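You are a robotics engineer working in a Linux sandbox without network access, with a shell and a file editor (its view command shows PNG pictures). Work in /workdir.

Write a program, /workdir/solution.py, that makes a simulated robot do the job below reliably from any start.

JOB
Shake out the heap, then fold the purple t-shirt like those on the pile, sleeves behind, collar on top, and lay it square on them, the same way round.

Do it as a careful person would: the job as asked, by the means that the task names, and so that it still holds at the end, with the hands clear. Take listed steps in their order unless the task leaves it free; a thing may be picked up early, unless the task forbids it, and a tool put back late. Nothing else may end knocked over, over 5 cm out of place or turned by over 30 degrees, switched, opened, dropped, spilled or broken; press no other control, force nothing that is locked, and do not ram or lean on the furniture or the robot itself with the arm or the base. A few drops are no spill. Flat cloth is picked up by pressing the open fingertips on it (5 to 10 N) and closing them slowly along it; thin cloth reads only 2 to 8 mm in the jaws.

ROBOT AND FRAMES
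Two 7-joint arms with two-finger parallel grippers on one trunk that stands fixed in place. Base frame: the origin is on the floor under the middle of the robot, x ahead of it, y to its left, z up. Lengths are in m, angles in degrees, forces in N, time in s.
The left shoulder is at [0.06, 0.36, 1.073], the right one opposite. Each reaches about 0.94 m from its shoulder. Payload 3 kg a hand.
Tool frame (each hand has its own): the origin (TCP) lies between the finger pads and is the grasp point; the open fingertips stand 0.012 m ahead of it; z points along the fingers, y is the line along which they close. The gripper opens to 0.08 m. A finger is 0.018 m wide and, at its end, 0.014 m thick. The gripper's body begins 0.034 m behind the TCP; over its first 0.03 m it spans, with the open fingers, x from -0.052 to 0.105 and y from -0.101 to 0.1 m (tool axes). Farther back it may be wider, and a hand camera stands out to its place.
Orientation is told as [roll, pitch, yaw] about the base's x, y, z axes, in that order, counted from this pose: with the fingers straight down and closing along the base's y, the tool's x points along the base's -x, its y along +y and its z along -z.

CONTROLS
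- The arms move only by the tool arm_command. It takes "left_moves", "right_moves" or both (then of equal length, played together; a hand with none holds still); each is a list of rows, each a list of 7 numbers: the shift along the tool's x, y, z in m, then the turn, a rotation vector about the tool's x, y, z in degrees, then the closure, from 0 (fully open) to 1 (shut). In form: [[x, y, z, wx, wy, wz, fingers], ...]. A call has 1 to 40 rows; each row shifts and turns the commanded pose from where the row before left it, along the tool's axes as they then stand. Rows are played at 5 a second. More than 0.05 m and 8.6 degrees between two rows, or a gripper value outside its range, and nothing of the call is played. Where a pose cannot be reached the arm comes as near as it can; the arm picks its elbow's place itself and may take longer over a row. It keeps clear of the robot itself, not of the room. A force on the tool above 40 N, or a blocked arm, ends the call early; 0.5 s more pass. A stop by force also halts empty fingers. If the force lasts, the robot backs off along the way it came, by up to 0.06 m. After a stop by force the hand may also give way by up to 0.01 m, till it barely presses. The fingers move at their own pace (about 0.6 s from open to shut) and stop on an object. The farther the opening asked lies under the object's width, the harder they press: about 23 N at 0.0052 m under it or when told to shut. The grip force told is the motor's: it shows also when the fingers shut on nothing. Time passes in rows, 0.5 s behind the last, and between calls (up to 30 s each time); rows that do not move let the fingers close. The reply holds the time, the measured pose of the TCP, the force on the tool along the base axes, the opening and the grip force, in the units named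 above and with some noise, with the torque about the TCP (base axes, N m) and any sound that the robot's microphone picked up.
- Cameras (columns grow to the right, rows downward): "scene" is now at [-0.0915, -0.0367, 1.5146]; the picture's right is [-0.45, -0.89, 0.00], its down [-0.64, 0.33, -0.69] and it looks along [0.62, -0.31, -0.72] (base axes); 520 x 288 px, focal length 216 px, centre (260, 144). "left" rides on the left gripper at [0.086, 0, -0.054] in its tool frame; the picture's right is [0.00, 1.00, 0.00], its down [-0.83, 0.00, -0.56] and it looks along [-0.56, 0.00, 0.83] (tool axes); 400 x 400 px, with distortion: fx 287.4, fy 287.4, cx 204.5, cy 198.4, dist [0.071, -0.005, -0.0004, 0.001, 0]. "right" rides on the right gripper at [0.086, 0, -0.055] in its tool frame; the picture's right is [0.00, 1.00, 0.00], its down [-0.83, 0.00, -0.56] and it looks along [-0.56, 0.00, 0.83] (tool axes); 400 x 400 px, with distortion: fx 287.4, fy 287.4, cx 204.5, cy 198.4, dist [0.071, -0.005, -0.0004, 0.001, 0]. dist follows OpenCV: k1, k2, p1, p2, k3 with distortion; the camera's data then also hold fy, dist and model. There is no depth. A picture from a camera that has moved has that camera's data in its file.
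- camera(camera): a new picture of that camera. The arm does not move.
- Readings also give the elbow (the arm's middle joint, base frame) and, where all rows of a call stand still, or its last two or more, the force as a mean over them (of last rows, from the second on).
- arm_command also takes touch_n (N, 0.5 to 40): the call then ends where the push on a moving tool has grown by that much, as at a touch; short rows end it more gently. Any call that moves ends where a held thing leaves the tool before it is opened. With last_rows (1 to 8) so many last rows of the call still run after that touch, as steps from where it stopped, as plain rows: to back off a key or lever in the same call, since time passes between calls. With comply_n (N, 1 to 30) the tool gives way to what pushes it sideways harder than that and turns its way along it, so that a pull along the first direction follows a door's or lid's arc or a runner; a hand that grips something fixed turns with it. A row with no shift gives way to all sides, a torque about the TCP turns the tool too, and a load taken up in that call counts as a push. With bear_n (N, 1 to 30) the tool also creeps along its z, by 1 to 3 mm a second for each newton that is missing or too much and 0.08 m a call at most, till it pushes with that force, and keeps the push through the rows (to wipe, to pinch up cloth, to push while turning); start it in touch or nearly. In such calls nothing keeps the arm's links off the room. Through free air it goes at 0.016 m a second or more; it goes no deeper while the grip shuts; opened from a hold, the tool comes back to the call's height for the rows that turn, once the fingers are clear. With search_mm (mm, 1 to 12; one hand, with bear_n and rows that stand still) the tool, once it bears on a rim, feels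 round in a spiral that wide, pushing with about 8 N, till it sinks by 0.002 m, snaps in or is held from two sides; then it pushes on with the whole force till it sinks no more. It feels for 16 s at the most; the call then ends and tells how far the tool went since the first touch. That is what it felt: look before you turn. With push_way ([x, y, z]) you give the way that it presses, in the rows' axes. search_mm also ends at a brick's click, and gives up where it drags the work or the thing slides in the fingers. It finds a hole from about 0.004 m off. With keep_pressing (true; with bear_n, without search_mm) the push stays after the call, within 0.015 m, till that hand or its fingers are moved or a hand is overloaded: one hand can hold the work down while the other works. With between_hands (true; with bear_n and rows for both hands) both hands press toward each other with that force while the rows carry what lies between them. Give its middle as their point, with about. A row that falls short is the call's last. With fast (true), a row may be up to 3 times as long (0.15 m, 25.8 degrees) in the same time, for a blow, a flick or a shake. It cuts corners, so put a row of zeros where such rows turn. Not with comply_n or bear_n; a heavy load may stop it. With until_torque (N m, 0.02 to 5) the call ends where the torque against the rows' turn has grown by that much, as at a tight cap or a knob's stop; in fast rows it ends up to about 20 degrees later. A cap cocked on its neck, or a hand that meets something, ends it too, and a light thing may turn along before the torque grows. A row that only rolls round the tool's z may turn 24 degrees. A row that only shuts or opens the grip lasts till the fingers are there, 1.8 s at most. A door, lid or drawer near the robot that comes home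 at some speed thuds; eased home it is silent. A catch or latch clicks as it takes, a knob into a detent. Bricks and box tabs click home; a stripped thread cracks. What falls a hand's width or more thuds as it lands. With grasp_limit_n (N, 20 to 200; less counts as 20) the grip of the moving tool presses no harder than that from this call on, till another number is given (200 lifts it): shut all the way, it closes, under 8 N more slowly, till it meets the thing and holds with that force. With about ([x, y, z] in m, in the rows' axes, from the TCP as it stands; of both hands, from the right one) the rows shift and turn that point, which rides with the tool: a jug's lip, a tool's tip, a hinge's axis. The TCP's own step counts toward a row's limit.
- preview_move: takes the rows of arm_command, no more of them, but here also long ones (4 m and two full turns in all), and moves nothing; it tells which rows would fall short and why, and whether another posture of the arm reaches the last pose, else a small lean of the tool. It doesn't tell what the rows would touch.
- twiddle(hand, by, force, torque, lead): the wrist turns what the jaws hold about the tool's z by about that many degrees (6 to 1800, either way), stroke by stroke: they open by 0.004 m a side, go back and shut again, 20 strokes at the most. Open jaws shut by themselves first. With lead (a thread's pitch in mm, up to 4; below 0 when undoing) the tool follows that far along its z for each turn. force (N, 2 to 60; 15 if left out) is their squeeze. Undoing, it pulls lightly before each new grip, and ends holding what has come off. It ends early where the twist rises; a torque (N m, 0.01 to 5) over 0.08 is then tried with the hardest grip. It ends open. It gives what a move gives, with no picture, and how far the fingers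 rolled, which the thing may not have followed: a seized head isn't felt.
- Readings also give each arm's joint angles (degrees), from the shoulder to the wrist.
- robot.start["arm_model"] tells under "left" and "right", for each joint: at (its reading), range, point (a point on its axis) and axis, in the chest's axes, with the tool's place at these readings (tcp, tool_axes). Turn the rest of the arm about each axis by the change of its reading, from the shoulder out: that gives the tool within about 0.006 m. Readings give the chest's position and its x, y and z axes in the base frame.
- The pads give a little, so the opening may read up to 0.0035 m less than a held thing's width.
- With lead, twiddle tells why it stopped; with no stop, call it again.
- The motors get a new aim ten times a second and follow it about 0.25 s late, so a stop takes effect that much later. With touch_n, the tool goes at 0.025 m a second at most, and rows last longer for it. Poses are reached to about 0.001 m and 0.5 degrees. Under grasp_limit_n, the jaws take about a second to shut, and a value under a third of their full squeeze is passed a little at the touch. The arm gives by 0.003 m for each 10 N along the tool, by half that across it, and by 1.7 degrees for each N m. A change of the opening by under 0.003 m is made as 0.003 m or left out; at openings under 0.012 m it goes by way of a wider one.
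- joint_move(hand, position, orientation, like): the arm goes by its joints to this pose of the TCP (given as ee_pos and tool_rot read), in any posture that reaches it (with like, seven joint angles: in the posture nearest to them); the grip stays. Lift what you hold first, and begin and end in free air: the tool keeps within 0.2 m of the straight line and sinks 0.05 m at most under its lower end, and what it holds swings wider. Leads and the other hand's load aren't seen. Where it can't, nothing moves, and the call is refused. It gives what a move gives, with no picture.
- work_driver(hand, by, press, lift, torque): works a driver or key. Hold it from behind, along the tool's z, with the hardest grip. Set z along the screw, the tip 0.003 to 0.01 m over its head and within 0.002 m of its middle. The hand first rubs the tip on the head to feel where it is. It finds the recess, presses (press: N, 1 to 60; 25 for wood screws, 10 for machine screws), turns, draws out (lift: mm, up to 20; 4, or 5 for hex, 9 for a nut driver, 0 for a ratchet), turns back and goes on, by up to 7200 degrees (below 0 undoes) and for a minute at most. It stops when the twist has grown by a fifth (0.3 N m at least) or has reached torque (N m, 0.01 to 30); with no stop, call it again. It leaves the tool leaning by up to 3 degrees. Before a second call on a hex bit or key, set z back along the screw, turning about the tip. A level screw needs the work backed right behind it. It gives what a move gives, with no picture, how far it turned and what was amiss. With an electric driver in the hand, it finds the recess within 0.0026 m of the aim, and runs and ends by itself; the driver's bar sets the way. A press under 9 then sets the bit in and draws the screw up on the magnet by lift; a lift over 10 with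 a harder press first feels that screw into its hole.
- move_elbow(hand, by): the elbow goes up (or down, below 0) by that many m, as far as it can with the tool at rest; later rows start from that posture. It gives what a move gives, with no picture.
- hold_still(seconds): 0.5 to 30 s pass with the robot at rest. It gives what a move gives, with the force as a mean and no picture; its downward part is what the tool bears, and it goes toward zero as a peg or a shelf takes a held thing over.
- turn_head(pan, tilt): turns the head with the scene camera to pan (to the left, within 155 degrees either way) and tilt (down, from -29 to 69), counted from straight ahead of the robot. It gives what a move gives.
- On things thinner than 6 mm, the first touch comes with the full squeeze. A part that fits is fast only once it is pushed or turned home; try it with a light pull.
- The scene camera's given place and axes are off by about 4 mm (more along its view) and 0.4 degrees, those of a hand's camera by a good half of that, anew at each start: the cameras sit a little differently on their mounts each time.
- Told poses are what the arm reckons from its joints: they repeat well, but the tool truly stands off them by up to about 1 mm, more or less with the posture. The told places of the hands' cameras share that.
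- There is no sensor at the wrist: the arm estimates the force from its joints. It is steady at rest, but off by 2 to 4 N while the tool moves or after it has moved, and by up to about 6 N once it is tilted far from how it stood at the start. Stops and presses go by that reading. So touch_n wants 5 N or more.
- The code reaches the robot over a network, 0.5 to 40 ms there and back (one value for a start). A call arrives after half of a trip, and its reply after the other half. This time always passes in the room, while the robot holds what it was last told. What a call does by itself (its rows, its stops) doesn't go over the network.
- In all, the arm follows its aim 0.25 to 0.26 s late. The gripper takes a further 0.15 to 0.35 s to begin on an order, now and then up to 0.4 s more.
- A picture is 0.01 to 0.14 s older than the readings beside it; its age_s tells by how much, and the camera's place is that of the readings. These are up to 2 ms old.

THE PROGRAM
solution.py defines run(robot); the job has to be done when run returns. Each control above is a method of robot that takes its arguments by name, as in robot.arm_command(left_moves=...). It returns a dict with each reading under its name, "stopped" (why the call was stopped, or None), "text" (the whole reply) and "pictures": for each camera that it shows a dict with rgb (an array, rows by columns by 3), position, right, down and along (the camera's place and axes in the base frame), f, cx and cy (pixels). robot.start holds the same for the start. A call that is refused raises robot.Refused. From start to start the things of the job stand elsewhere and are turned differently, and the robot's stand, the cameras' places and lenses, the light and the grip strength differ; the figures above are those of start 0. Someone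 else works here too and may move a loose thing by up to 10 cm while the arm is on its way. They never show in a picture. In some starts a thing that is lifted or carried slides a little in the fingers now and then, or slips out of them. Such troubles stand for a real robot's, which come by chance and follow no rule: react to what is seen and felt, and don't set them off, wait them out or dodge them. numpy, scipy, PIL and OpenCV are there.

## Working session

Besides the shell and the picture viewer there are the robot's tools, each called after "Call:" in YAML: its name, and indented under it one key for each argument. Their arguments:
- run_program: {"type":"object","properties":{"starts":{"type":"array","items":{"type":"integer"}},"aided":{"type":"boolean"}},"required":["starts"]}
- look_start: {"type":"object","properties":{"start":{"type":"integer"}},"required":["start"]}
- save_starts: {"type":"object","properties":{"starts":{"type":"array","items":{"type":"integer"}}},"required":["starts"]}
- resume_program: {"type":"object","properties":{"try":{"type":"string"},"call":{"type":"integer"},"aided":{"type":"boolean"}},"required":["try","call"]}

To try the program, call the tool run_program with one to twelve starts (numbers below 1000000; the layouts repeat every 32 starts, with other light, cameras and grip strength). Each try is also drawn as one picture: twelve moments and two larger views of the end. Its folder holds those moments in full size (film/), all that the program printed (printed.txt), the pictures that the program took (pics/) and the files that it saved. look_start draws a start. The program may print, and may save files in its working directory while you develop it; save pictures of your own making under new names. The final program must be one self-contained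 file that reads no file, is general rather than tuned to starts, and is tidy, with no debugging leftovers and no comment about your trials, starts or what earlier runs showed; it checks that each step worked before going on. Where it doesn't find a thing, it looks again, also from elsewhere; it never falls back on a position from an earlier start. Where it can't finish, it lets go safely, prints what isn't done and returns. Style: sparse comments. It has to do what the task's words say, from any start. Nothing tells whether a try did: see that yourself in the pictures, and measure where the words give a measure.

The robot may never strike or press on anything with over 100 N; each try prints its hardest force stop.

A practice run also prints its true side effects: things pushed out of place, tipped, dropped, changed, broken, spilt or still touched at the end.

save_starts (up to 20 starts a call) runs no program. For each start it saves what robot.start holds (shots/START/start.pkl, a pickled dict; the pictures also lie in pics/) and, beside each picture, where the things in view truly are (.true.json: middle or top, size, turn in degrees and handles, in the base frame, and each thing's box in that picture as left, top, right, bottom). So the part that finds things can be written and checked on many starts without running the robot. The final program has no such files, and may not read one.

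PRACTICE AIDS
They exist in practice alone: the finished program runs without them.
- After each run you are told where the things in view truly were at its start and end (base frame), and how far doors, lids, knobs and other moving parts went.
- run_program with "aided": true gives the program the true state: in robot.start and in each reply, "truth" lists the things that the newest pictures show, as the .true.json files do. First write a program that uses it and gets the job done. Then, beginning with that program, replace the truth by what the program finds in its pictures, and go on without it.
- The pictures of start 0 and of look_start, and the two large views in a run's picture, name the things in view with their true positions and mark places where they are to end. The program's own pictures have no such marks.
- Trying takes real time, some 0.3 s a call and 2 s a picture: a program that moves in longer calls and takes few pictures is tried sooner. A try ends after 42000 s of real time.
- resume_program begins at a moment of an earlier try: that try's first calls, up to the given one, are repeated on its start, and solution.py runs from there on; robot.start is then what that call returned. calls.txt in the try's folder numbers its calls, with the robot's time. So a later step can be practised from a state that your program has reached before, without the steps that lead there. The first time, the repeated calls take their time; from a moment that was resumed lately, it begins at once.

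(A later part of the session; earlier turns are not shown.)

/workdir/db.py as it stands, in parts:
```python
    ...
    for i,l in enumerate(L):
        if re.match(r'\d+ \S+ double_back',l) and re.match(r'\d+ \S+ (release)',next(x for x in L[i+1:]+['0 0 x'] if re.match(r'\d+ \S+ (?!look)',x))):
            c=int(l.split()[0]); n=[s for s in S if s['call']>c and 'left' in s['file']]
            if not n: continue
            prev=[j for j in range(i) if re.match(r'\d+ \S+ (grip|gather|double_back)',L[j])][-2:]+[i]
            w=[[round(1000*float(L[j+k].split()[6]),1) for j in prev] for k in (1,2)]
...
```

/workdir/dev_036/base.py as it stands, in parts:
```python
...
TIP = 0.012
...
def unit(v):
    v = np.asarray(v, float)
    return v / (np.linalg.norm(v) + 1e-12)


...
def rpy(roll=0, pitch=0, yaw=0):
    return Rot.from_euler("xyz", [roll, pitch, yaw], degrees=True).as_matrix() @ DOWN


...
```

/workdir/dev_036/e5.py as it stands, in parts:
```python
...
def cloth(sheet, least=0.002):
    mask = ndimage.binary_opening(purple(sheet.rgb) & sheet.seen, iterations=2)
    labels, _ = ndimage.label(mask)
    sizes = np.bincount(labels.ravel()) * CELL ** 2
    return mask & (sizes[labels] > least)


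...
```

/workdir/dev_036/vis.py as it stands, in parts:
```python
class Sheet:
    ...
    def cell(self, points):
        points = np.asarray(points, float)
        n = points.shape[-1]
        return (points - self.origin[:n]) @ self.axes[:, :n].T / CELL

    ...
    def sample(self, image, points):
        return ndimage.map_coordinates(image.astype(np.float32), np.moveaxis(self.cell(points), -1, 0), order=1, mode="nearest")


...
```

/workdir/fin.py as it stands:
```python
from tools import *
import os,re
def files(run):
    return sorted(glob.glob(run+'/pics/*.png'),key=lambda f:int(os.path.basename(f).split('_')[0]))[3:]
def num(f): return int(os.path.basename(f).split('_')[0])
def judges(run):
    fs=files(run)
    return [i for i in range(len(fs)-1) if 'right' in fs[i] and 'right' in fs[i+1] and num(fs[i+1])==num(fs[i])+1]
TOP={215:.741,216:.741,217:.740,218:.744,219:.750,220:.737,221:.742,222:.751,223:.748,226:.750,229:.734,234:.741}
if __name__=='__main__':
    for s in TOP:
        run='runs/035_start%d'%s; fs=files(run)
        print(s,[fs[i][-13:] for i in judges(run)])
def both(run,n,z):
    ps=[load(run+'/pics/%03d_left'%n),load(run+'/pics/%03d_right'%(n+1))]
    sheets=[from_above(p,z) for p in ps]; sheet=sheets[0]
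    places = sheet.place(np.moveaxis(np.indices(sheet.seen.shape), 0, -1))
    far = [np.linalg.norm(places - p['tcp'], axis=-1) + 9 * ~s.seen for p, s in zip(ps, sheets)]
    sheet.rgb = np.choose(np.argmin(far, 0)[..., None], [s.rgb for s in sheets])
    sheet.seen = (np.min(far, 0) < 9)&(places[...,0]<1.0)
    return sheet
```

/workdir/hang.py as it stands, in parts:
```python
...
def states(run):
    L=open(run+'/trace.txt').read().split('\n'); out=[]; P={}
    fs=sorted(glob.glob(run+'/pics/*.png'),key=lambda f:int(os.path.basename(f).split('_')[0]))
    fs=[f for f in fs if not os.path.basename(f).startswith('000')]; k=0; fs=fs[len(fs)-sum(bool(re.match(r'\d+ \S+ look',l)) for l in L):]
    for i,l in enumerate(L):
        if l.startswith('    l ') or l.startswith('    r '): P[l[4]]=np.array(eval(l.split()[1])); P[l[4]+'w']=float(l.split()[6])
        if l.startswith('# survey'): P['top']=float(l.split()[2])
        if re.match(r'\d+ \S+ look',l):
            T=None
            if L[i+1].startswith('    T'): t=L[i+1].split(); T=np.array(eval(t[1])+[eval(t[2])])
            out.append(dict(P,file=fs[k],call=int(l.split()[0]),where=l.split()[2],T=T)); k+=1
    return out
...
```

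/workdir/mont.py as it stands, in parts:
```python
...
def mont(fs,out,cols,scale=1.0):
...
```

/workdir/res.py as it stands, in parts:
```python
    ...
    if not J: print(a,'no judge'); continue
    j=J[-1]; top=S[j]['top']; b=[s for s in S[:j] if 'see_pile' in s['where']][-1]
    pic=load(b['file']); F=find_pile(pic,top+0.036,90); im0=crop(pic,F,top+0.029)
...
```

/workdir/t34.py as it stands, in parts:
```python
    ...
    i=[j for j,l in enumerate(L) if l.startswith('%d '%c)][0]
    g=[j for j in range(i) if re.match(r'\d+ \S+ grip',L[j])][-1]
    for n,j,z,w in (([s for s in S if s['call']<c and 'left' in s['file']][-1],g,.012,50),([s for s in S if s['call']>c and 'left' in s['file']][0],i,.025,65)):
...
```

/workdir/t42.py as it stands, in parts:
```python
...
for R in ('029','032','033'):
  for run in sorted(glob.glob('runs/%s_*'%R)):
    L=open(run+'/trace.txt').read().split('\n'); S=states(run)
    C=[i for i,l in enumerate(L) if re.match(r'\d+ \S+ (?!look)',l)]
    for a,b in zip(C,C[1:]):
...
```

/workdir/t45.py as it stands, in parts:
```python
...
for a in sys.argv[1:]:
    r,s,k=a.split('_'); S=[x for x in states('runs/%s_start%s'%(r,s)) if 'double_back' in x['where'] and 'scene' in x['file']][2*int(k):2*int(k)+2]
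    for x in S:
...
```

View /workdir/pics/m.png

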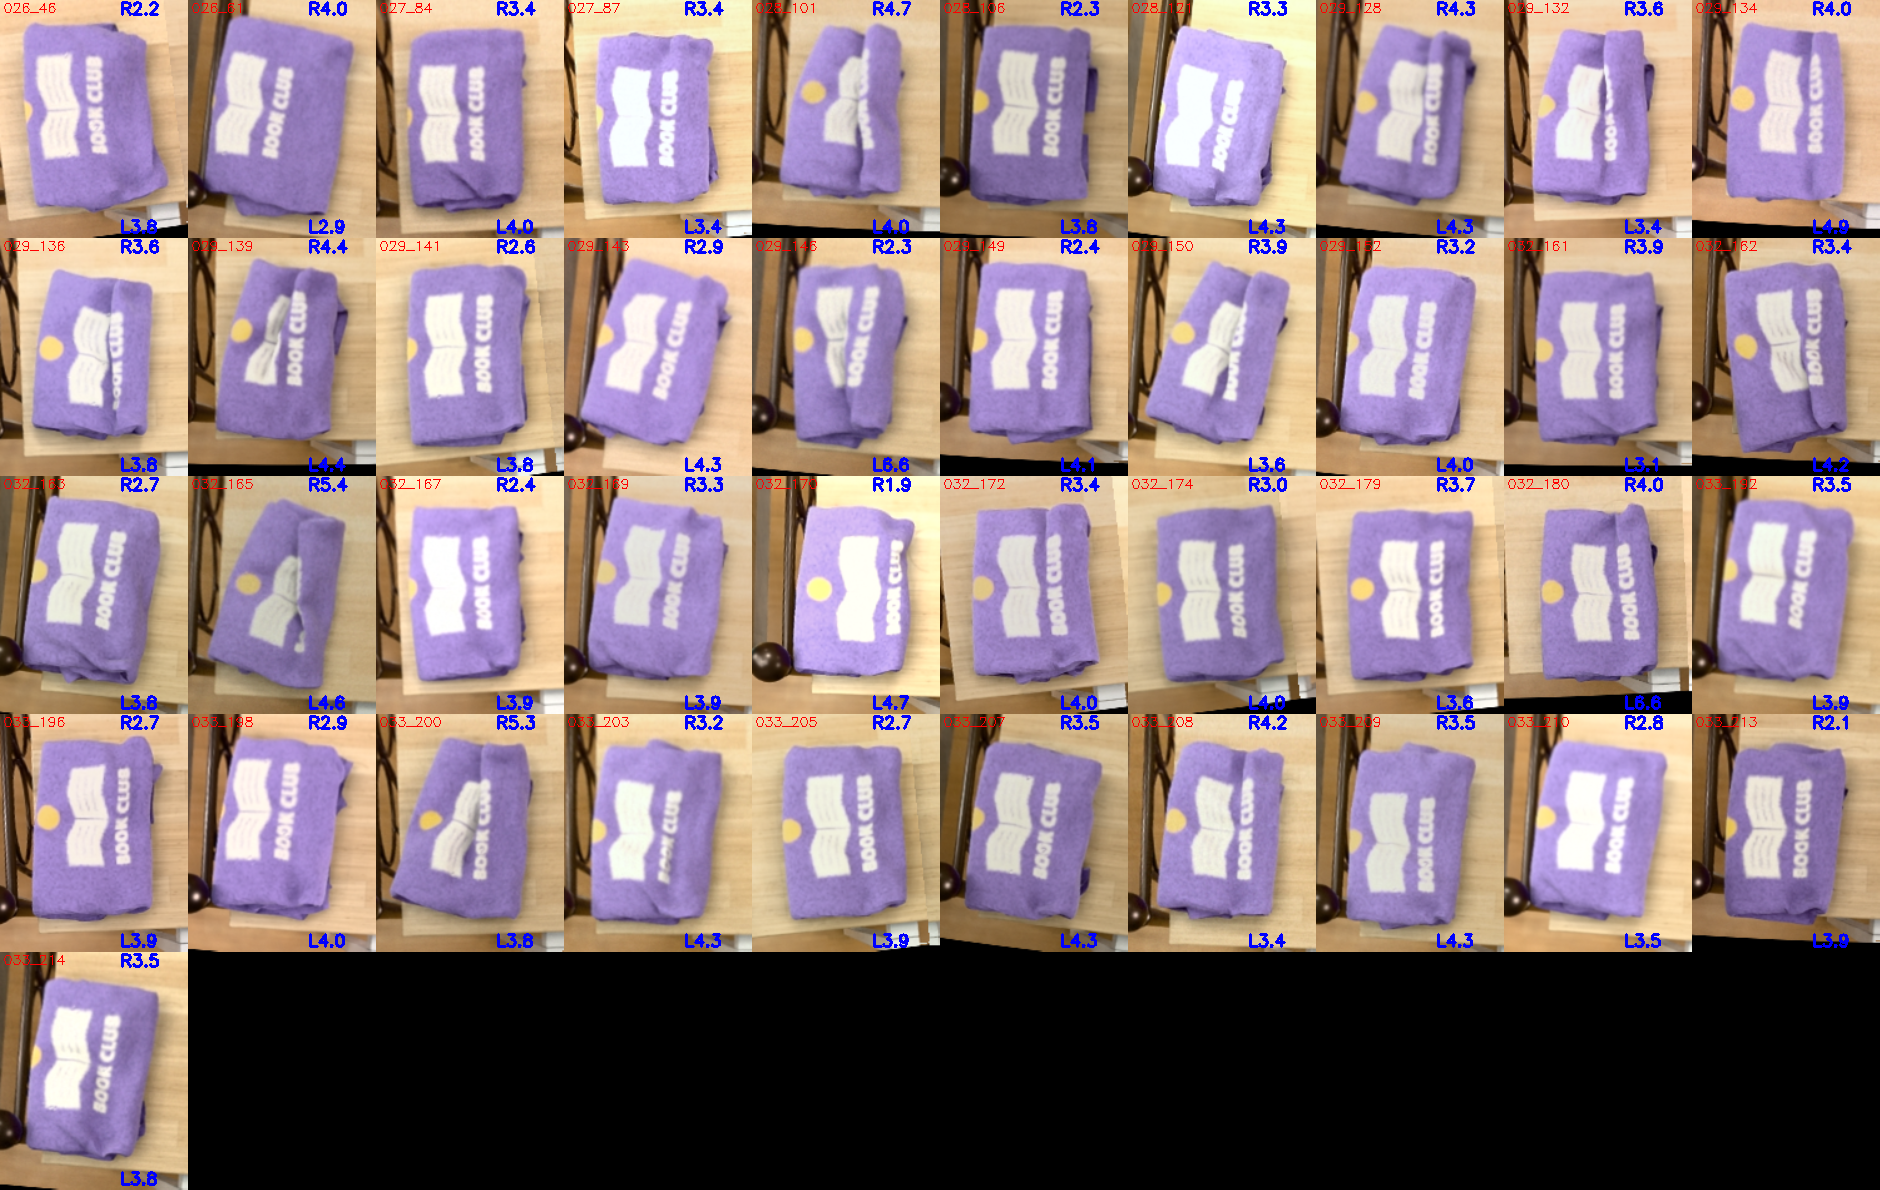

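```bash
cd /workdir && cat > t46.py <<'EOF'
from hang import *
from fin import both,num
ims=[]
for a in sys.argv[1:]:
    R,s,k=a.split('_'); run='runs/%s_start%s'%(R,s)
    L=open(run+'/trace.txt').read().split('\n'); S=states(run); found=[]
    for i,l in enumerate(L):
        if re.match(r'\d+ \S+ double_back',l) and re.match(r'\d+ \S+ (release)',next(x for x in L[i+1:]+['0 0 x'] if re.match(r'\d+ \S+ (?!look)',x))): found.append(i)
    i=found[int(k)]; c=int(L[i].split()[0]); n=[s for s in S if s['call']>c and 'left' in s['file']][0]; b=[s for s in S if s['call']<c and 'left' in s['file']][-1]
    prev=[j for j in range(i) if re.match(r'\d+ \S+ (grip|gather|double_back)',L[j])][-2:]+[i]
    P=[[np.array(eval(L[j+h].split()[1])) for h in (1,2)] for j in prev]; w=[round(1000*float(L[prev[1]+h].split()[6]),1) for h in (1,2)]
    for st,z,pts,W in ((b,.012,P[0],100),(n,.025,P[1]+P[2],85)):
        sh=both(run,num(st['file']),st['top']+z); rr,cc=np.argwhere(cloth(sh)).mean(0).astype(int)
        im=cv2.resize(sh.rgb[rr-90:rr+90,cc-W:cc+W,::-1],None,fx=1.7,fy=1.7,interpolation=cv2.INTER_CUBIC)
        for p in pts:
            q=(sh.cell(p[:2])-[rr-90,cc-W])*1.7; cv2.circle(im,(int(q[1]),int(q[0])),4,(0,255,0),-1)
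        cv2.putText(im,'%s L%.1f R%.1f'%(a,*w),(3,12),0,0.45,(0,0,255),1); ims.append(im)
    ims[-2:]=[np.hstack(ims[-2:])]
mont(ims,'pics/m.png',3,1)
EOF
python3 t46.py 036_146_0 036_218_0 036_226_0 036_146_2 033_200_0 029_139_0 036_41_0 036_218_1 036_235_0 036_236_0 036_146_1 026_61_0
```

```text
(no output)
```

View /workdir/pics/m.png

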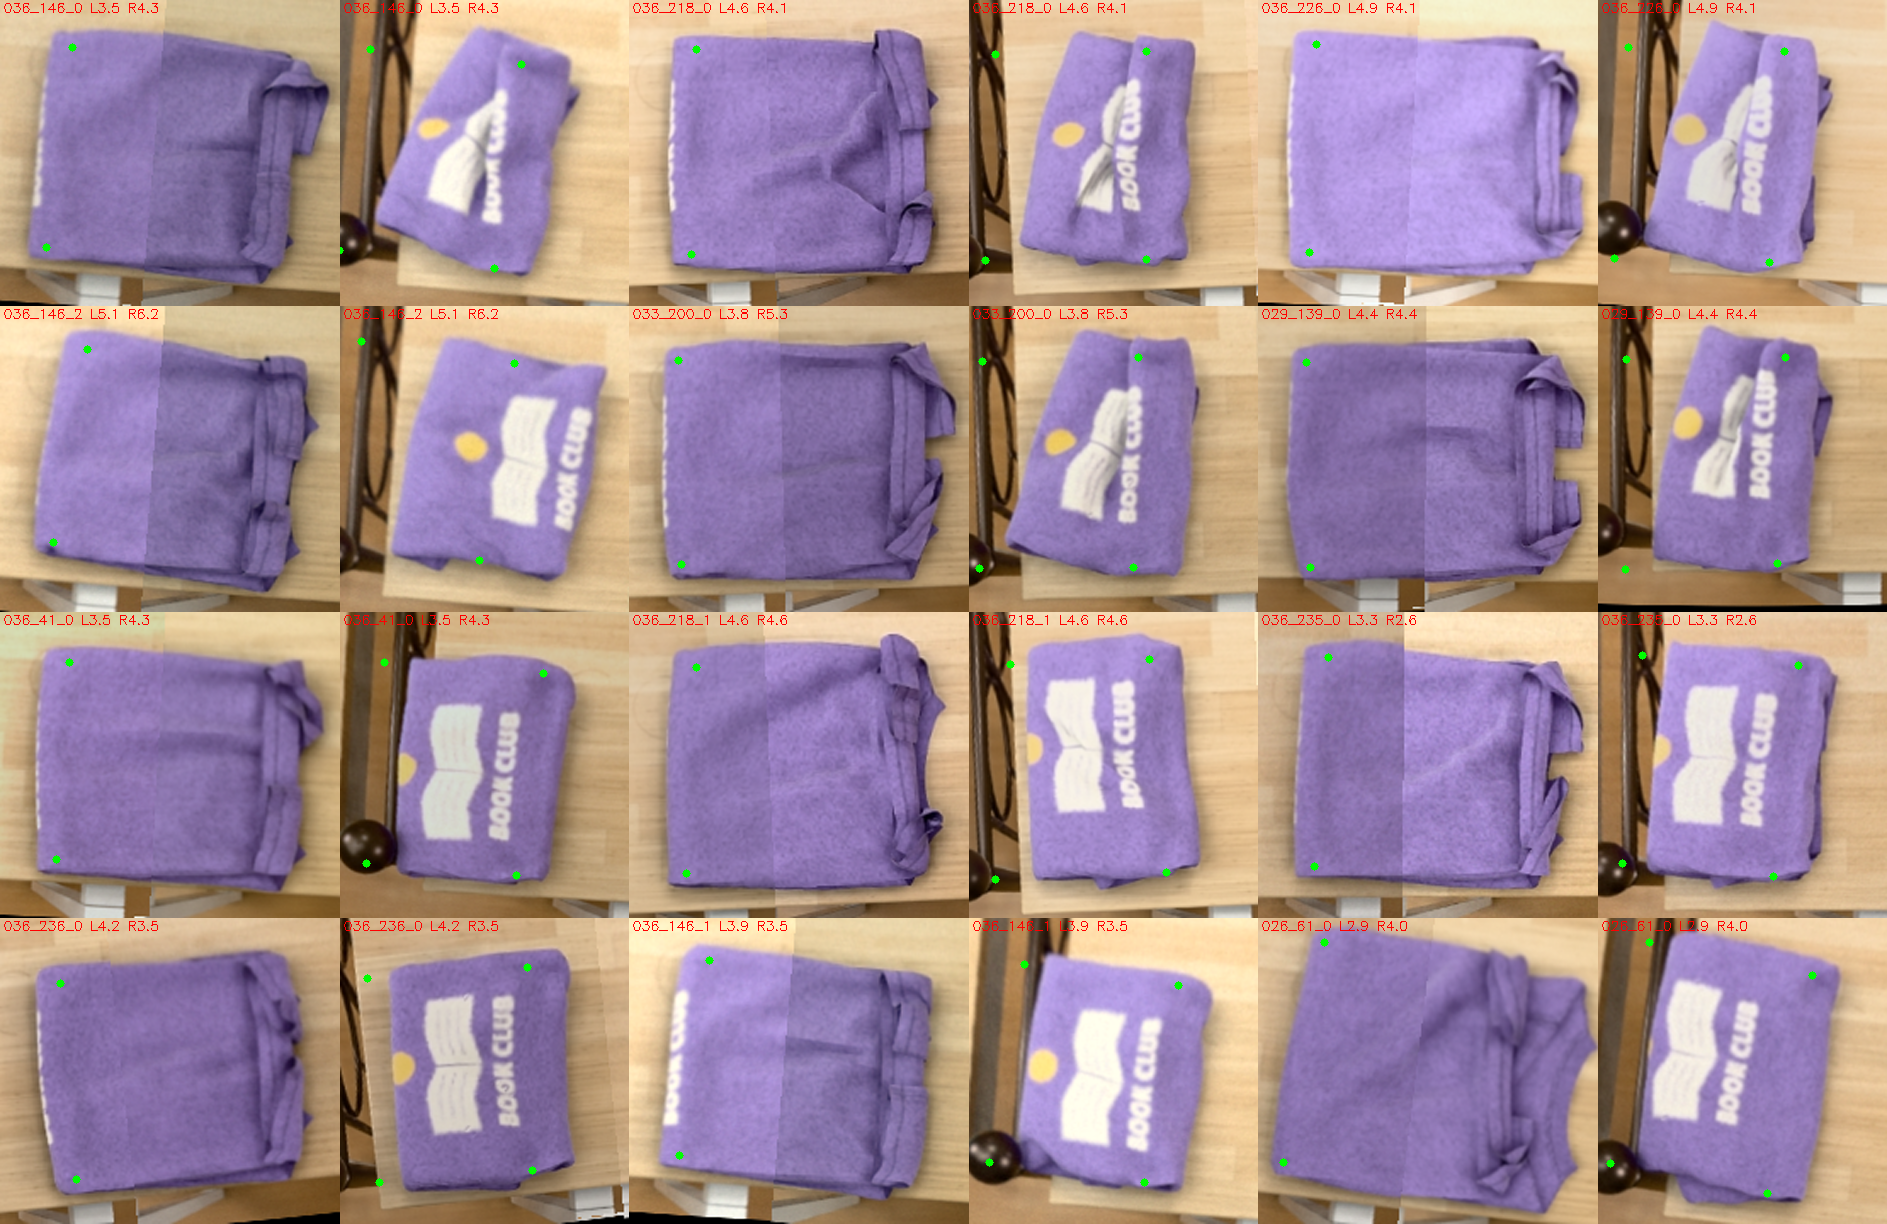

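```bash
cd /workdir; cat > t47.py <<'EOF'
from hang import *
from fin import both,num
rows=[]; ims=[]
for R in ('028','029','032','033','036'):
  for run in sorted(glob.glob('runs/%s_*'%R)):
    L=open(run+'/trace.txt').read().split('\n'); S=states(run)
    calls=[i for i,l in enumerate(L) if re.match(r'\d+ \S+ (?!look)',l)]
    for a,b in zip(calls,calls[1:]):
        if re.match(r'\d+ \S+ (grip|gather)',L[a]) and (m:=re.match(r'\d+ \S+ (double_back|stack)',L[b])):
            g=max(j for j in calls if j<=a and re.match(r'\d+ \S+ grip',L[j])); c=int(L[g].split()[0]); pre=calls[calls.index(g)-1]
            st=[s for s in S if s['call']<c and 'left' in s['file']][-1]; sh=both(run,num(st['file']),st['top']+(.012 if m[1][0]=='d' else .025)); mask=ndimage.binary_fill_holes(cloth(sh))
            out=[]
            for h in (1,2):
                t=L[g+h].split(); p=np.array(eval(t[1])); Rm=rpy(*eval(t[2])); tip=p+TIP*Rm[:,2]; d=unit(Rm[:2,1]); d=d*np.sign(d[0])*(1 if h==2 else -1)
                s=np.arange(0,0.06,0.0005); inset=s[np.argmax(sh.sample(mask,tip[:2]+s[:,None]*d)<0.5)]
                out+=[1000*inset,1000*(tip[2]-0.009*abs(Rm[2,0])-st['top']),eval(t[4])[2]-eval(L[pre+h].split()[4])[2],1000*float(L[a+h].split()[6]),1000*float(L[b+h].split()[6])]
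            rows.append((m[1][0],run[5:].replace('start',''),c,*out))
for k in 'ds':
    print(k,'inset height dF w w2 | right')
    for r in sorted([r for r in rows if r[0]==k],key=lambda r:r[-1]): print('%-8s %3d  %4.0f %4.1f %4.1f %4.1f %4.1f | %4.0f %4.1f %4.1f %4.1f %4.1f'%r[1:])
EOF
python3 t47.py > /tmp/o; grep -n '^s' /tmp/o; pr -2 -t -w 150 -l 200 /tmp/o
```

```text
56:s inset height dF w w2 | right
d inset height dF w w2 | right						   028_101  211	   18  7.4  3.7	 4.0  4.0 |   16 10.3  4.3  7.2	 4.7
032_170	 141	18  4.4	 5.9  4.7  4.7 |   12  8.8  3.6	 1.9  1.9	   033_200  132	   20  7.5  3.7	 3.8  3.8 |   17  8.7  7.2  6.0	 5.3
036_215	 148	16  8.2	 5.4  6.5  6.1 |   20  7.9  6.9	 4.1  2.0	   032_165  130	   17  6.9  3.3	 5.0  4.6 |   20 11.3  2.1  5.9	 5.4
033_213	 154	18  5.0	 4.0  4.2  3.9 |   18  7.9  7.4	 2.3  2.1	   036_146  479	   20  9.0  4.0	 5.1  5.1 |   24  8.5  5.1  6.6	 6.2
028_106	 243	20  5.3	 3.7  4.0  3.8 |   17  9.9  4.3	 2.5  2.3	   s inset height dF w w2 | right
029_146	 250	16  5.4	 4.8  7.0  6.6 |   16  8.1  4.1	 2.3  2.3	   029_152  187	   15 16.9  1.9	 4.7  4.3 |   14 20.1 -0.9  1.4	 1.4
029_149	 311	22  6.3	 7.3  4.2  4.1 |   18  9.8  2.8	 2.5  2.4	   029_141  168	   16 18.5  1.8	 4.8  4.3 |   12 17.7  0.9  2.0	 1.9
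032_167	 125	18  6.8	 2.0  4.2  3.9 |   18  5.4  1.5	 2.7  2.4	   029_149  355	   14 15.2  4.2	 4.0  3.8 |   16 16.7  0.3  1.9	 1.9
029_141	 126	18  7.3	 5.5  4.3  3.8 |   20  9.7  1.3	 2.8  2.6	   028_101  258	   17 14.9  3.0	 4.0  3.6 |   14 19.3 -2.5  2.2	 2.2
036_229	 130	16  8.6	 3.9  3.7  3.6 |   14  8.4  5.6	 2.8  2.6	   028_106  281	   16 17.2  0.5	 3.1  3.0 |   16 16.1  0.6  2.3	 2.3
036_235	 117	15  8.8	 4.7  3.7  3.3 |   19  7.5  5.2	 3.0  2.6	   029_134  196	   16 15.8  3.4	 6.1  4.9 |   15 17.9 -0.7  2.3	 2.3
032_163	 170	22  9.2	 1.4  4.1  3.8 |   15  8.3  5.2	 3.0  2.7	   029_146  291	   13 24.2 -3.8	 2.0  2.0 |   15 14.0  1.7  2.3	 2.3
033_196	 152	16  6.0	 2.6  3.9  3.9 |   20  7.7  3.6	 2.9  2.7	   032_163  213	   23 16.9  1.1	 5.1  4.9 |   26 15.5  2.3  2.7	 2.7
033_205	 156	18  7.3	 3.0  4.3  3.9 |   18  8.6  1.5	 2.7  2.7	   036_215  188	   13 16.7  3.3	 6.5  6.5 |   21 16.2  0.4  3.1	 3.1
033_210	 169	16  7.2	 3.8  3.5  3.5 |   18  8.7  1.6	 2.9  2.8	   028_121  185	   16 20.4  2.0	 4.2  4.2 |   16 17.5  2.5  3.3	 3.2
029_143	 312	19  6.7	 5.4  4.6  4.3 |   18  8.2  5.7	 3.2  2.9	   033_196  189	   18 16.5 -0.5	 7.5  7.2 |   26 16.1  1.5  3.2	 3.2
032_176	  96	18  5.5	 5.0  8.4  3.8 |   12  4.8  4.3	 2.9  2.9	   036_235  157	   23 17.8  1.4	 8.1  5.2 |   28 15.7  3.9  3.3	 3.3
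033_198	 153	20  5.4	 6.4  4.0  4.0 |   17  8.5  4.1	 2.9  2.9	   029_128  201	   18 16.5  4.2	 8.6  7.4 |   17 18.8 -1.7  3.9	 3.5
032_174	 108	19  7.3	 4.8  4.3  4.0 |   18  8.8  4.6	 3.2  3.0	   032_172  135	   17 15.3  3.6	 6.8  6.5 |   25 15.4 -0.8  3.6	 3.5
036_220	 166	18  8.8	 2.4  3.5  3.2 |   17  7.9  4.8	 3.0  3.0	   032_179  168	   14 17.9  2.6	 4.3  4.2 |   22 15.1  3.6  3.5	 3.5
029_152	 147	18  6.1	 4.1  4.0  4.0 |   16  8.3  4.8	 5.4  3.2	   033_192  174	   21 20.6 -0.1	 5.1  4.7 |   26 20.1 -1.0  3.5	 3.5
033_203	 111	20  7.0	 1.5  4.6  4.3 |   18  9.4  3.4	 3.2  3.2	   033_205  211	   14 17.3  0.5	 4.3  4.3 |   20 17.3 -1.6  3.5	 3.5
028_121	 134	26  7.9	 3.3  7.4  4.3 |   17  7.9  4.7	 3.5  3.3	   029_139  200	   17 17.1  2.8	 5.6  5.4 |   14 20.4 -2.3  4.0	 3.6
032_169	 126	22 10.2	 4.3  3.9  3.9 |   18  9.1  4.6	 3.3  3.3	   033_210  213	   20 18.5  0.0	 4.6  4.5 |   26 17.7  0.2  3.8	 3.6
032_162	 214	21  4.3	 5.0  4.2  4.2 |   19  8.4  2.9	 3.6  3.4	   032_170  194	   10 20.3 -2.4	 7.4  7.1 |   12 17.8 -0.8  4.0	 3.7
032_172	  90	20  6.2	 4.8  4.2  4.0 |   19  9.3  5.6	 3.5  3.4	   036_10   170	   15 19.9  1.9	 3.7  3.7 |   29 23.1  0.5  4.0	 3.7
033_192	 134	18  5.1	 2.8  3.9  3.9 |   23  9.8  2.6	 3.5  3.5	   036_236  138	   18 18.2  3.3	 7.7  6.7 |   26 17.8  0.1  3.8	 3.7
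033_207	  99	22  4.2	 6.0  6.2  4.3 |   18  7.0  5.5	 3.5  3.5	   036_238  151	   17 19.0  0.7	 6.5  5.8 |   24 18.3  2.5  3.7	 3.7
033_209	  91	20  7.0	 4.6  5.2  4.3 |   20  8.0  6.1	 3.8  3.5	   033_213  204	   19 20.9  2.2	 8.8  5.2 |   30 18.0 -2.1  3.9	 3.9
033_214	 131	18  6.1	 1.9  4.1  3.8 |   18  9.1  2.8	 3.5  3.5	   033_208  180	   16 13.8  3.8	 7.6  7.2 |   24 19.4  0.3  8.4	 4.0
036_146	 221	18 10.0	 1.4  3.9  3.9 |   17  8.5  6.3	 3.5  3.5	   036_220  208	   14 18.6  0.7	 3.5  3.5 |   24 21.4  1.9  7.7	 4.0
036_226	 274	14  7.8	 5.2  3.5  3.2 |   24  8.2  4.5	 3.5  3.5	   032_165  173	   19 14.0  0.3	 6.4  4.2 |   28 28.9 -5.3  4.2	 4.2
036_236	  94	20  9.2	 4.0  4.2  4.2 |   22  7.6  4.9	 3.5  3.5	   032_169  177	   16 17.8 -0.5	 4.2  4.2 |   24 17.6 -0.7  8.1	 4.2
036_237	 112	16  8.4	 3.8  3.2  3.2 |   16  8.6  4.4	 3.5  3.5	   032_180  164	   18 19.6  3.2	 6.9  6.6 |   26 16.4  0.5  6.6	 4.3
029_132	 148	17  7.0	 1.5  3.4  3.4 |   22  9.7  2.8	 3.7  3.6	   033_198  192	   22 13.4  4.1	 1.8  1.8 |   30 23.0  0.4  5.0	 4.3
029_136	 135	14  5.4	 1.5  4.0  3.8 |   19  8.8  2.7	 3.6  3.6	   036_146  262	   14 17.9 -0.2	 6.6  6.6 |   22 13.1  3.5  8.2	 4.3
032_179	 117	18  6.1	 5.5  8.1  3.6 |   20  8.3  4.8	 3.8  3.7	   032_161  140	   11 19.8  0.7	 7.5  4.4 |   20 17.0  4.1  4.7	 4.4
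036_238	 108	16  8.6	 4.0  3.7  3.7 |   24  8.8  4.2	 3.7  3.7	   032_162  257	   18 15.3 -1.9	 3.4  3.2 |   27 13.2  1.6  4.8	 4.6
029_150	 222	20  5.6	 5.4  3.6  3.6 |   22  8.3  5.4	 8.3  3.9	   033_209  134	   18 19.9  1.3	 8.1  7.2 |   28 20.3  3.5  6.7	 4.6
032_161	 100	13  8.3	 1.8  3.4  3.1 |   16  8.0  4.6	 4.4  3.9	   036_229  173	   10 15.9  0.0	 3.2  3.1 |   41 18.5  1.8  4.6	 4.6
029_134	 152	19  6.5	 5.9  5.5  4.9 |   14  9.1  1.2	 4.0  4.0	   032_167  165	   18 18.2  1.1	 7.8  7.5 |   26 18.2  1.2  8.7	 4.8
032_180	 120	21  4.3	 7.0  8.3  6.6 |   18  8.2  4.3	 4.3  4.0	   033_200  178	   20 13.6  1.5	 5.5  4.8 |   30 22.9 -0.1  8.2	 4.8
036_10	 129	16  8.7	 2.2  2.8  2.8 |   16  8.2  5.4	 4.7  4.0	   036_218  422	   20 18.4  0.8	 4.1  3.8 |   30 21.3 -1.8  5.1	 4.9
036_218	 130	20  8.6	 4.5  4.9  4.6 |   18  7.5  4.6	 4.3  4.1	   032_174  159	   18 19.8  0.6	 6.0  4.7 |   32 16.4  2.3  6.0	 5.0
036_226	 142	20  8.6	 1.9  4.9  4.9 |   18  8.0  5.7	 4.3  4.1	   033_203  154	   23 20.6 -0.5	 6.0  6.0 |   30 18.6 -0.8  6.0	 5.3
033_208	 126	19  3.1	 7.1  3.6  3.4 |   20 10.6  4.3	 4.4  4.2	   033_207  144	   18 17.8  5.8	 4.3  4.3 |   22 18.4  4.6  6.5	 5.7
029_128	 164	22  5.4	 2.6  5.1  4.3 |   16  9.2  3.3	 8.2  4.3	   036_226  312	   18 16.9  0.7	 4.9  4.6 |   37 14.4  4.8  7.0	 6.5
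036_146	 114	17  9.0	 5.3  3.5  3.5 |   20  8.9  7.4	 5.9  4.3	   036_41   179	   12 19.9  1.8	 5.1  4.7 |   24 20.3  2.0  7.8	 6.6
036_41	 135	18  8.1	 6.8  3.5  3.5 |   19  8.8  4.3	 4.3  4.3	   036_237  153	   26 17.4  3.9	 6.7  6.2 |   35 19.1  3.1  7.3	 6.7
029_139	 161	21  5.9	 6.5  5.4  4.4 |   19  9.1  2.8	 4.8  4.4	   033_214  188	   22 16.2  1.8	 6.5  6.2 |   28 23.0  1.0  7.6	 7.0
036_218	 382	21  7.3	 4.3  4.9  4.6 |   24  7.5  4.9	 6.7  4.6	   036_146  519	   12 10.3  5.8	 5.9  5.5 |   22 10.8  5.1  8.2	 7.4
```

```bash
cd /workdir && grep -h -B1 -A14 "^# roll" runs/036_start146/trace.txt | grep -v "^--" | cut -c1-140; grep -h "^# slid\|^# roll\|^# skew" runs/036_*/trace.txt | paste - - - | cut -c1-170; sed -i 's/    j=J\[-1\]; top=/    j=J[2*int(k[0])] if k else J[-1]; top=/; s/run=glob.glob(.runs\/%s_\*start%s.%tuple(a.split(._.)))\[0\]/r_,s_,*k=a.split("_"); run="runs\/%s_start%s"%(r_,s_)/' res.py && python3 res.py 036_146_0 036_146_1 036_218 036_226 036_220 036_229
```

```text
# corners Frame([0.5918,-0.0857],-8.1) [[-0.1179,-0.0257],[0.1041,-0.0255]]
# roll -0.0532 0.039 0.3499 [[-0.1179,-0.0001],[0.1041,0.0001]]
264 507.0 stack<fold<persist 12:29:59 
    l [0.4235,-0.4208,0.8119] [1,-33,-68] F [2.2,0.6,1.5] w 0.0066 4.5 e [0.2,0.07,1.11] q [65,68,0,61,2,18,-4]
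    r [0.6457,-0.4608,0.8122] [0,-18,63] F [-3.6,0.3,0.1] w 0.0043 25.9 e [0.24,-0.55,1.27] q [-58,42,44,119,-21,28,-67]
265 509.5 release<stack<fold 12:30:18 
    l [0.4225,-0.4221,0.8906] [1,-34,-68] F [-0.4,0.2,-0.5] w 0.0398 0.0 e [0.19,0.08,1.17] q [66,59,-1,67,4,21,-5]
    r [0.6458,-0.4597,0.8913] [0,-18,63] F [-1.1,0.4,-2.2] w 0.0402 0.1 e [0.21,-0.53,1.31] q [-64,34,52,121,-15,35,-69]
266 513.0 judge<fold<persist 12:30:21 
    l [0.4844,0.1724,1.035] [0,0,-50] F [-0.4,-0.4,0.7] w 0.0776 0.1 e [0.08,0.36,1.4] q [35,-12,-11,138,-3,54,-24]
    r [0.5044,-0.2952,1.116] [-0,15,8] F [-0.2,1,-0.3] w 0.08 0.1 e [0.08,-0.23,1.37] q [-65,-25,64,120,19,88,-17]
# repose right [-65,-25.4,64.1,119.6,19,87.7,-17.4] [8.296,0,0,119.6,0,87.7,0.483]
267 515.9 repose<unwind<judge 12:30:23 
    l [0.4843,0.1726,1.035] [0,0,-50] F [-0.4,0.2,0.5] w 0.0776 0.3 e [0.08,0.36,1.4] q [35,-12,-11,138,-3,54,-24]
    r [0.5049,-0.2951,1.116] [-0,15,8] F [-1.3,1,-0.2] w 0.08 0.1 e [0.09,-0.36,1.4] q [8,-10,0,120,0,84,0]
268 515.9 look<view<judge ['right']
# corners Frame([0.5952,-0.1466],-10.4) [[-0.1116,-0.0174],[0.1104,-0.0157]]
# roll -0.0064 -0.0187 0.3294 [[-0.1116,-0.0008],[0.1104,0.0008]]
520 1032.5 stack<fold<persist 13:44:38 
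    l [0.381,-0.4318,0.8119] [2,-30,-78] F [3.4,-1.1,0.9] w 0.0055 17.7 e [0.2,0.07,1.12] q [63,67,7,61,-4,22,-11]
    r [0.5916,-0.5086,0.8101] [-0,-18,52] F [-2.1,2.9,-1.2] w 0.0074 8.8 e [0.21,-0.54,1.3] q [-63,35,42,130,-14,19,-67]
521 1034.3 release<stack<fold 13:44:54 
    l [0.3812,-0.4309,0.8898] [2,-30,-78] F [0.5,-1.2,-0.7] w 0.0406 0.1 e [0.19,0.08,1.17] q [63,58,7,67,-4,26,-10]
    r [0.5925,-0.5097,0.8894] [-0,-18,52] F [-1.2,1.7,-0.6] w 0.0406 0.0 e [0.17,-0.52,1.34] q [-74,26,54,131,-8,28,-69]
522 1037.7 judge<fold<persist 13:44:56 
    l [0.4829,0.1726,1.035] [-0,-0,-50] F [0.8,0,-0.3] w 0.08 0.0 e [0.07,0.36,1.4] q [24,-12,-0,138,0,54,-26]
    r [0.4729,-0.3425,1.116] [-0,15,2] F [-1.8,0,-0.3] w 0.08 0.1 e [0.08,-0.19,1.35] q [-71,-37,60,125,25,92,-25]
# repose right [-70.6,-37.2,60.3,125,25.4,91.5,-25.3] [2.427,0,0,125,0,91.5,0.3593]
523 1040.5 repose<unwind<judge 13:44:57 
    l [0.4829,0.1724,1.035] [-0,-0,-50] F [-0.6,0.5,-0.3] w 0.08 0.1 e [0.07,0.35,1.4] q [24,-12,-0,138,0,54,-26]
    r [0.4728,-0.3426,1.116] [-0,16,2] F [-1.6,0.6,-0.7] w 0.08 0.1 e [0.06,-0.36,1.4] q [2,-15,0,126,-0,85,0]
524 1040.5 look<view<judge ['right']
# roll -0.0615 0.0478 0.346 [[-0.1135,0.0004],[0.1085,-0.0004]]	# slid [0.001,0,0,0]	# skew 0.1796 False
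# roll -0.0532 0.039 0.3499 [[-0.1179,-0.0001],[0.1041,0.0001]]	# slid [0.0304,0,0,0.0602]	# skew -0.8149 False
# roll -0.0064 -0.0187 0.3294 [[-0.1116,-0.0008],[0.1104,0.0008]]	# slid [0.0054,0,0.0099,0.0259]	# skew -0.9094 False
# roll -0.064 0.04 0.348 [[-0.1114,-0],[0.1106,0]]	# slid [0,0,0,0]	# skew -0.8662 False
# roll -0.0652 0.0499 0.3458 [[-0.1197,-0.0002],[0.106,0.0002]]	# slid [0,0,0,0]	# skew -1.699 False
# roll -0.0716 0.0572 0.3443 [[-0.1049,-0.0003],[0.1171,0.0003]]	# slid [0.0019,0,0,0.0037]	# skew -0.6142 False
# roll -0.0667 0.0479 0.3465 [[-0.1185,0.0005],[0.1035,-0.0005]]	# slid [0,0,0,0]	# skew 0.5593 False
# roll -0.0802 0.0548 0.3445 [[-0.1232,-0.0008],[0.0988,0.0008]]	# slid [0.0001,0,0,0]	# skew -1.271 False
# roll -0.0751 0.0555 0.3442 [[-0.1106,-0.0001],[0.1125,0.0001]]	# slid [0.0051,0,0,0]	# skew 0.3757 False
# roll -0.0675 0.051 0.3465 [[-0.1053,-0],[0.1167,0]]	# slid [0,0,0,0]	# skew -1.681 False
# roll -0.0672 0.0505 0.3459 [[-0.1163,0.0001],[0.1077,-0.0001]]	# slid [0,0,0,0]	# skew 0 False
# roll -0.052 0.038 0.3486 [[-0.1095,-0],[0.1125,0]]	# slid [0,0,0,0]	# skew -2.487 False
# roll -0.0632 0.046 0.3471 [[-0.1134,0.0001],[0.1086,-0.0001]]	# slid [0.0009,0,0,0]	# skew -0.4368 False
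036_146_0 (left right fold collar) pile [-141  145 -180  183] | shirt extreme [ 17  12  -6 -12] median [ 15.  10.  -2. -19.] | size [286 363] [281 357] end [286 350]
036_146_1 (left right fold collar) pile [-141  145 -181  183] | shirt extreme [ 2  5 18  2] median [ 3.  0. 19. 10.] | size [286 364] [289 348] end [286 350]
036_218 (left right fold collar) pile [-139  143 -177  181] | shirt extreme [-15  24 -22   4] median [-14.   9. -14.  -2.] | size [282 358] [321 384] end [310 377]
036_226 (left right fold collar) pile [-139  144 -178  180] | shirt extreme [  2  11 -13   4] median [ 0. 11. -9. -1.] | size [283 358] [292 375] end [288 369]
036_220 (left right fold collar) pile [-145  141 -178  182] | shirt extreme [ 17  11 -11  -3] median [ 12.  12. -11.   4.] | size [286 360] [280 368] end [278 366]
036_229 (left right fold collar) pile [-141  143 -178  181] | shirt extreme [ -1  12 -10  14] median [-2.  8. -3.  6.] | size [284 359] [297 383] end [292 377]
```

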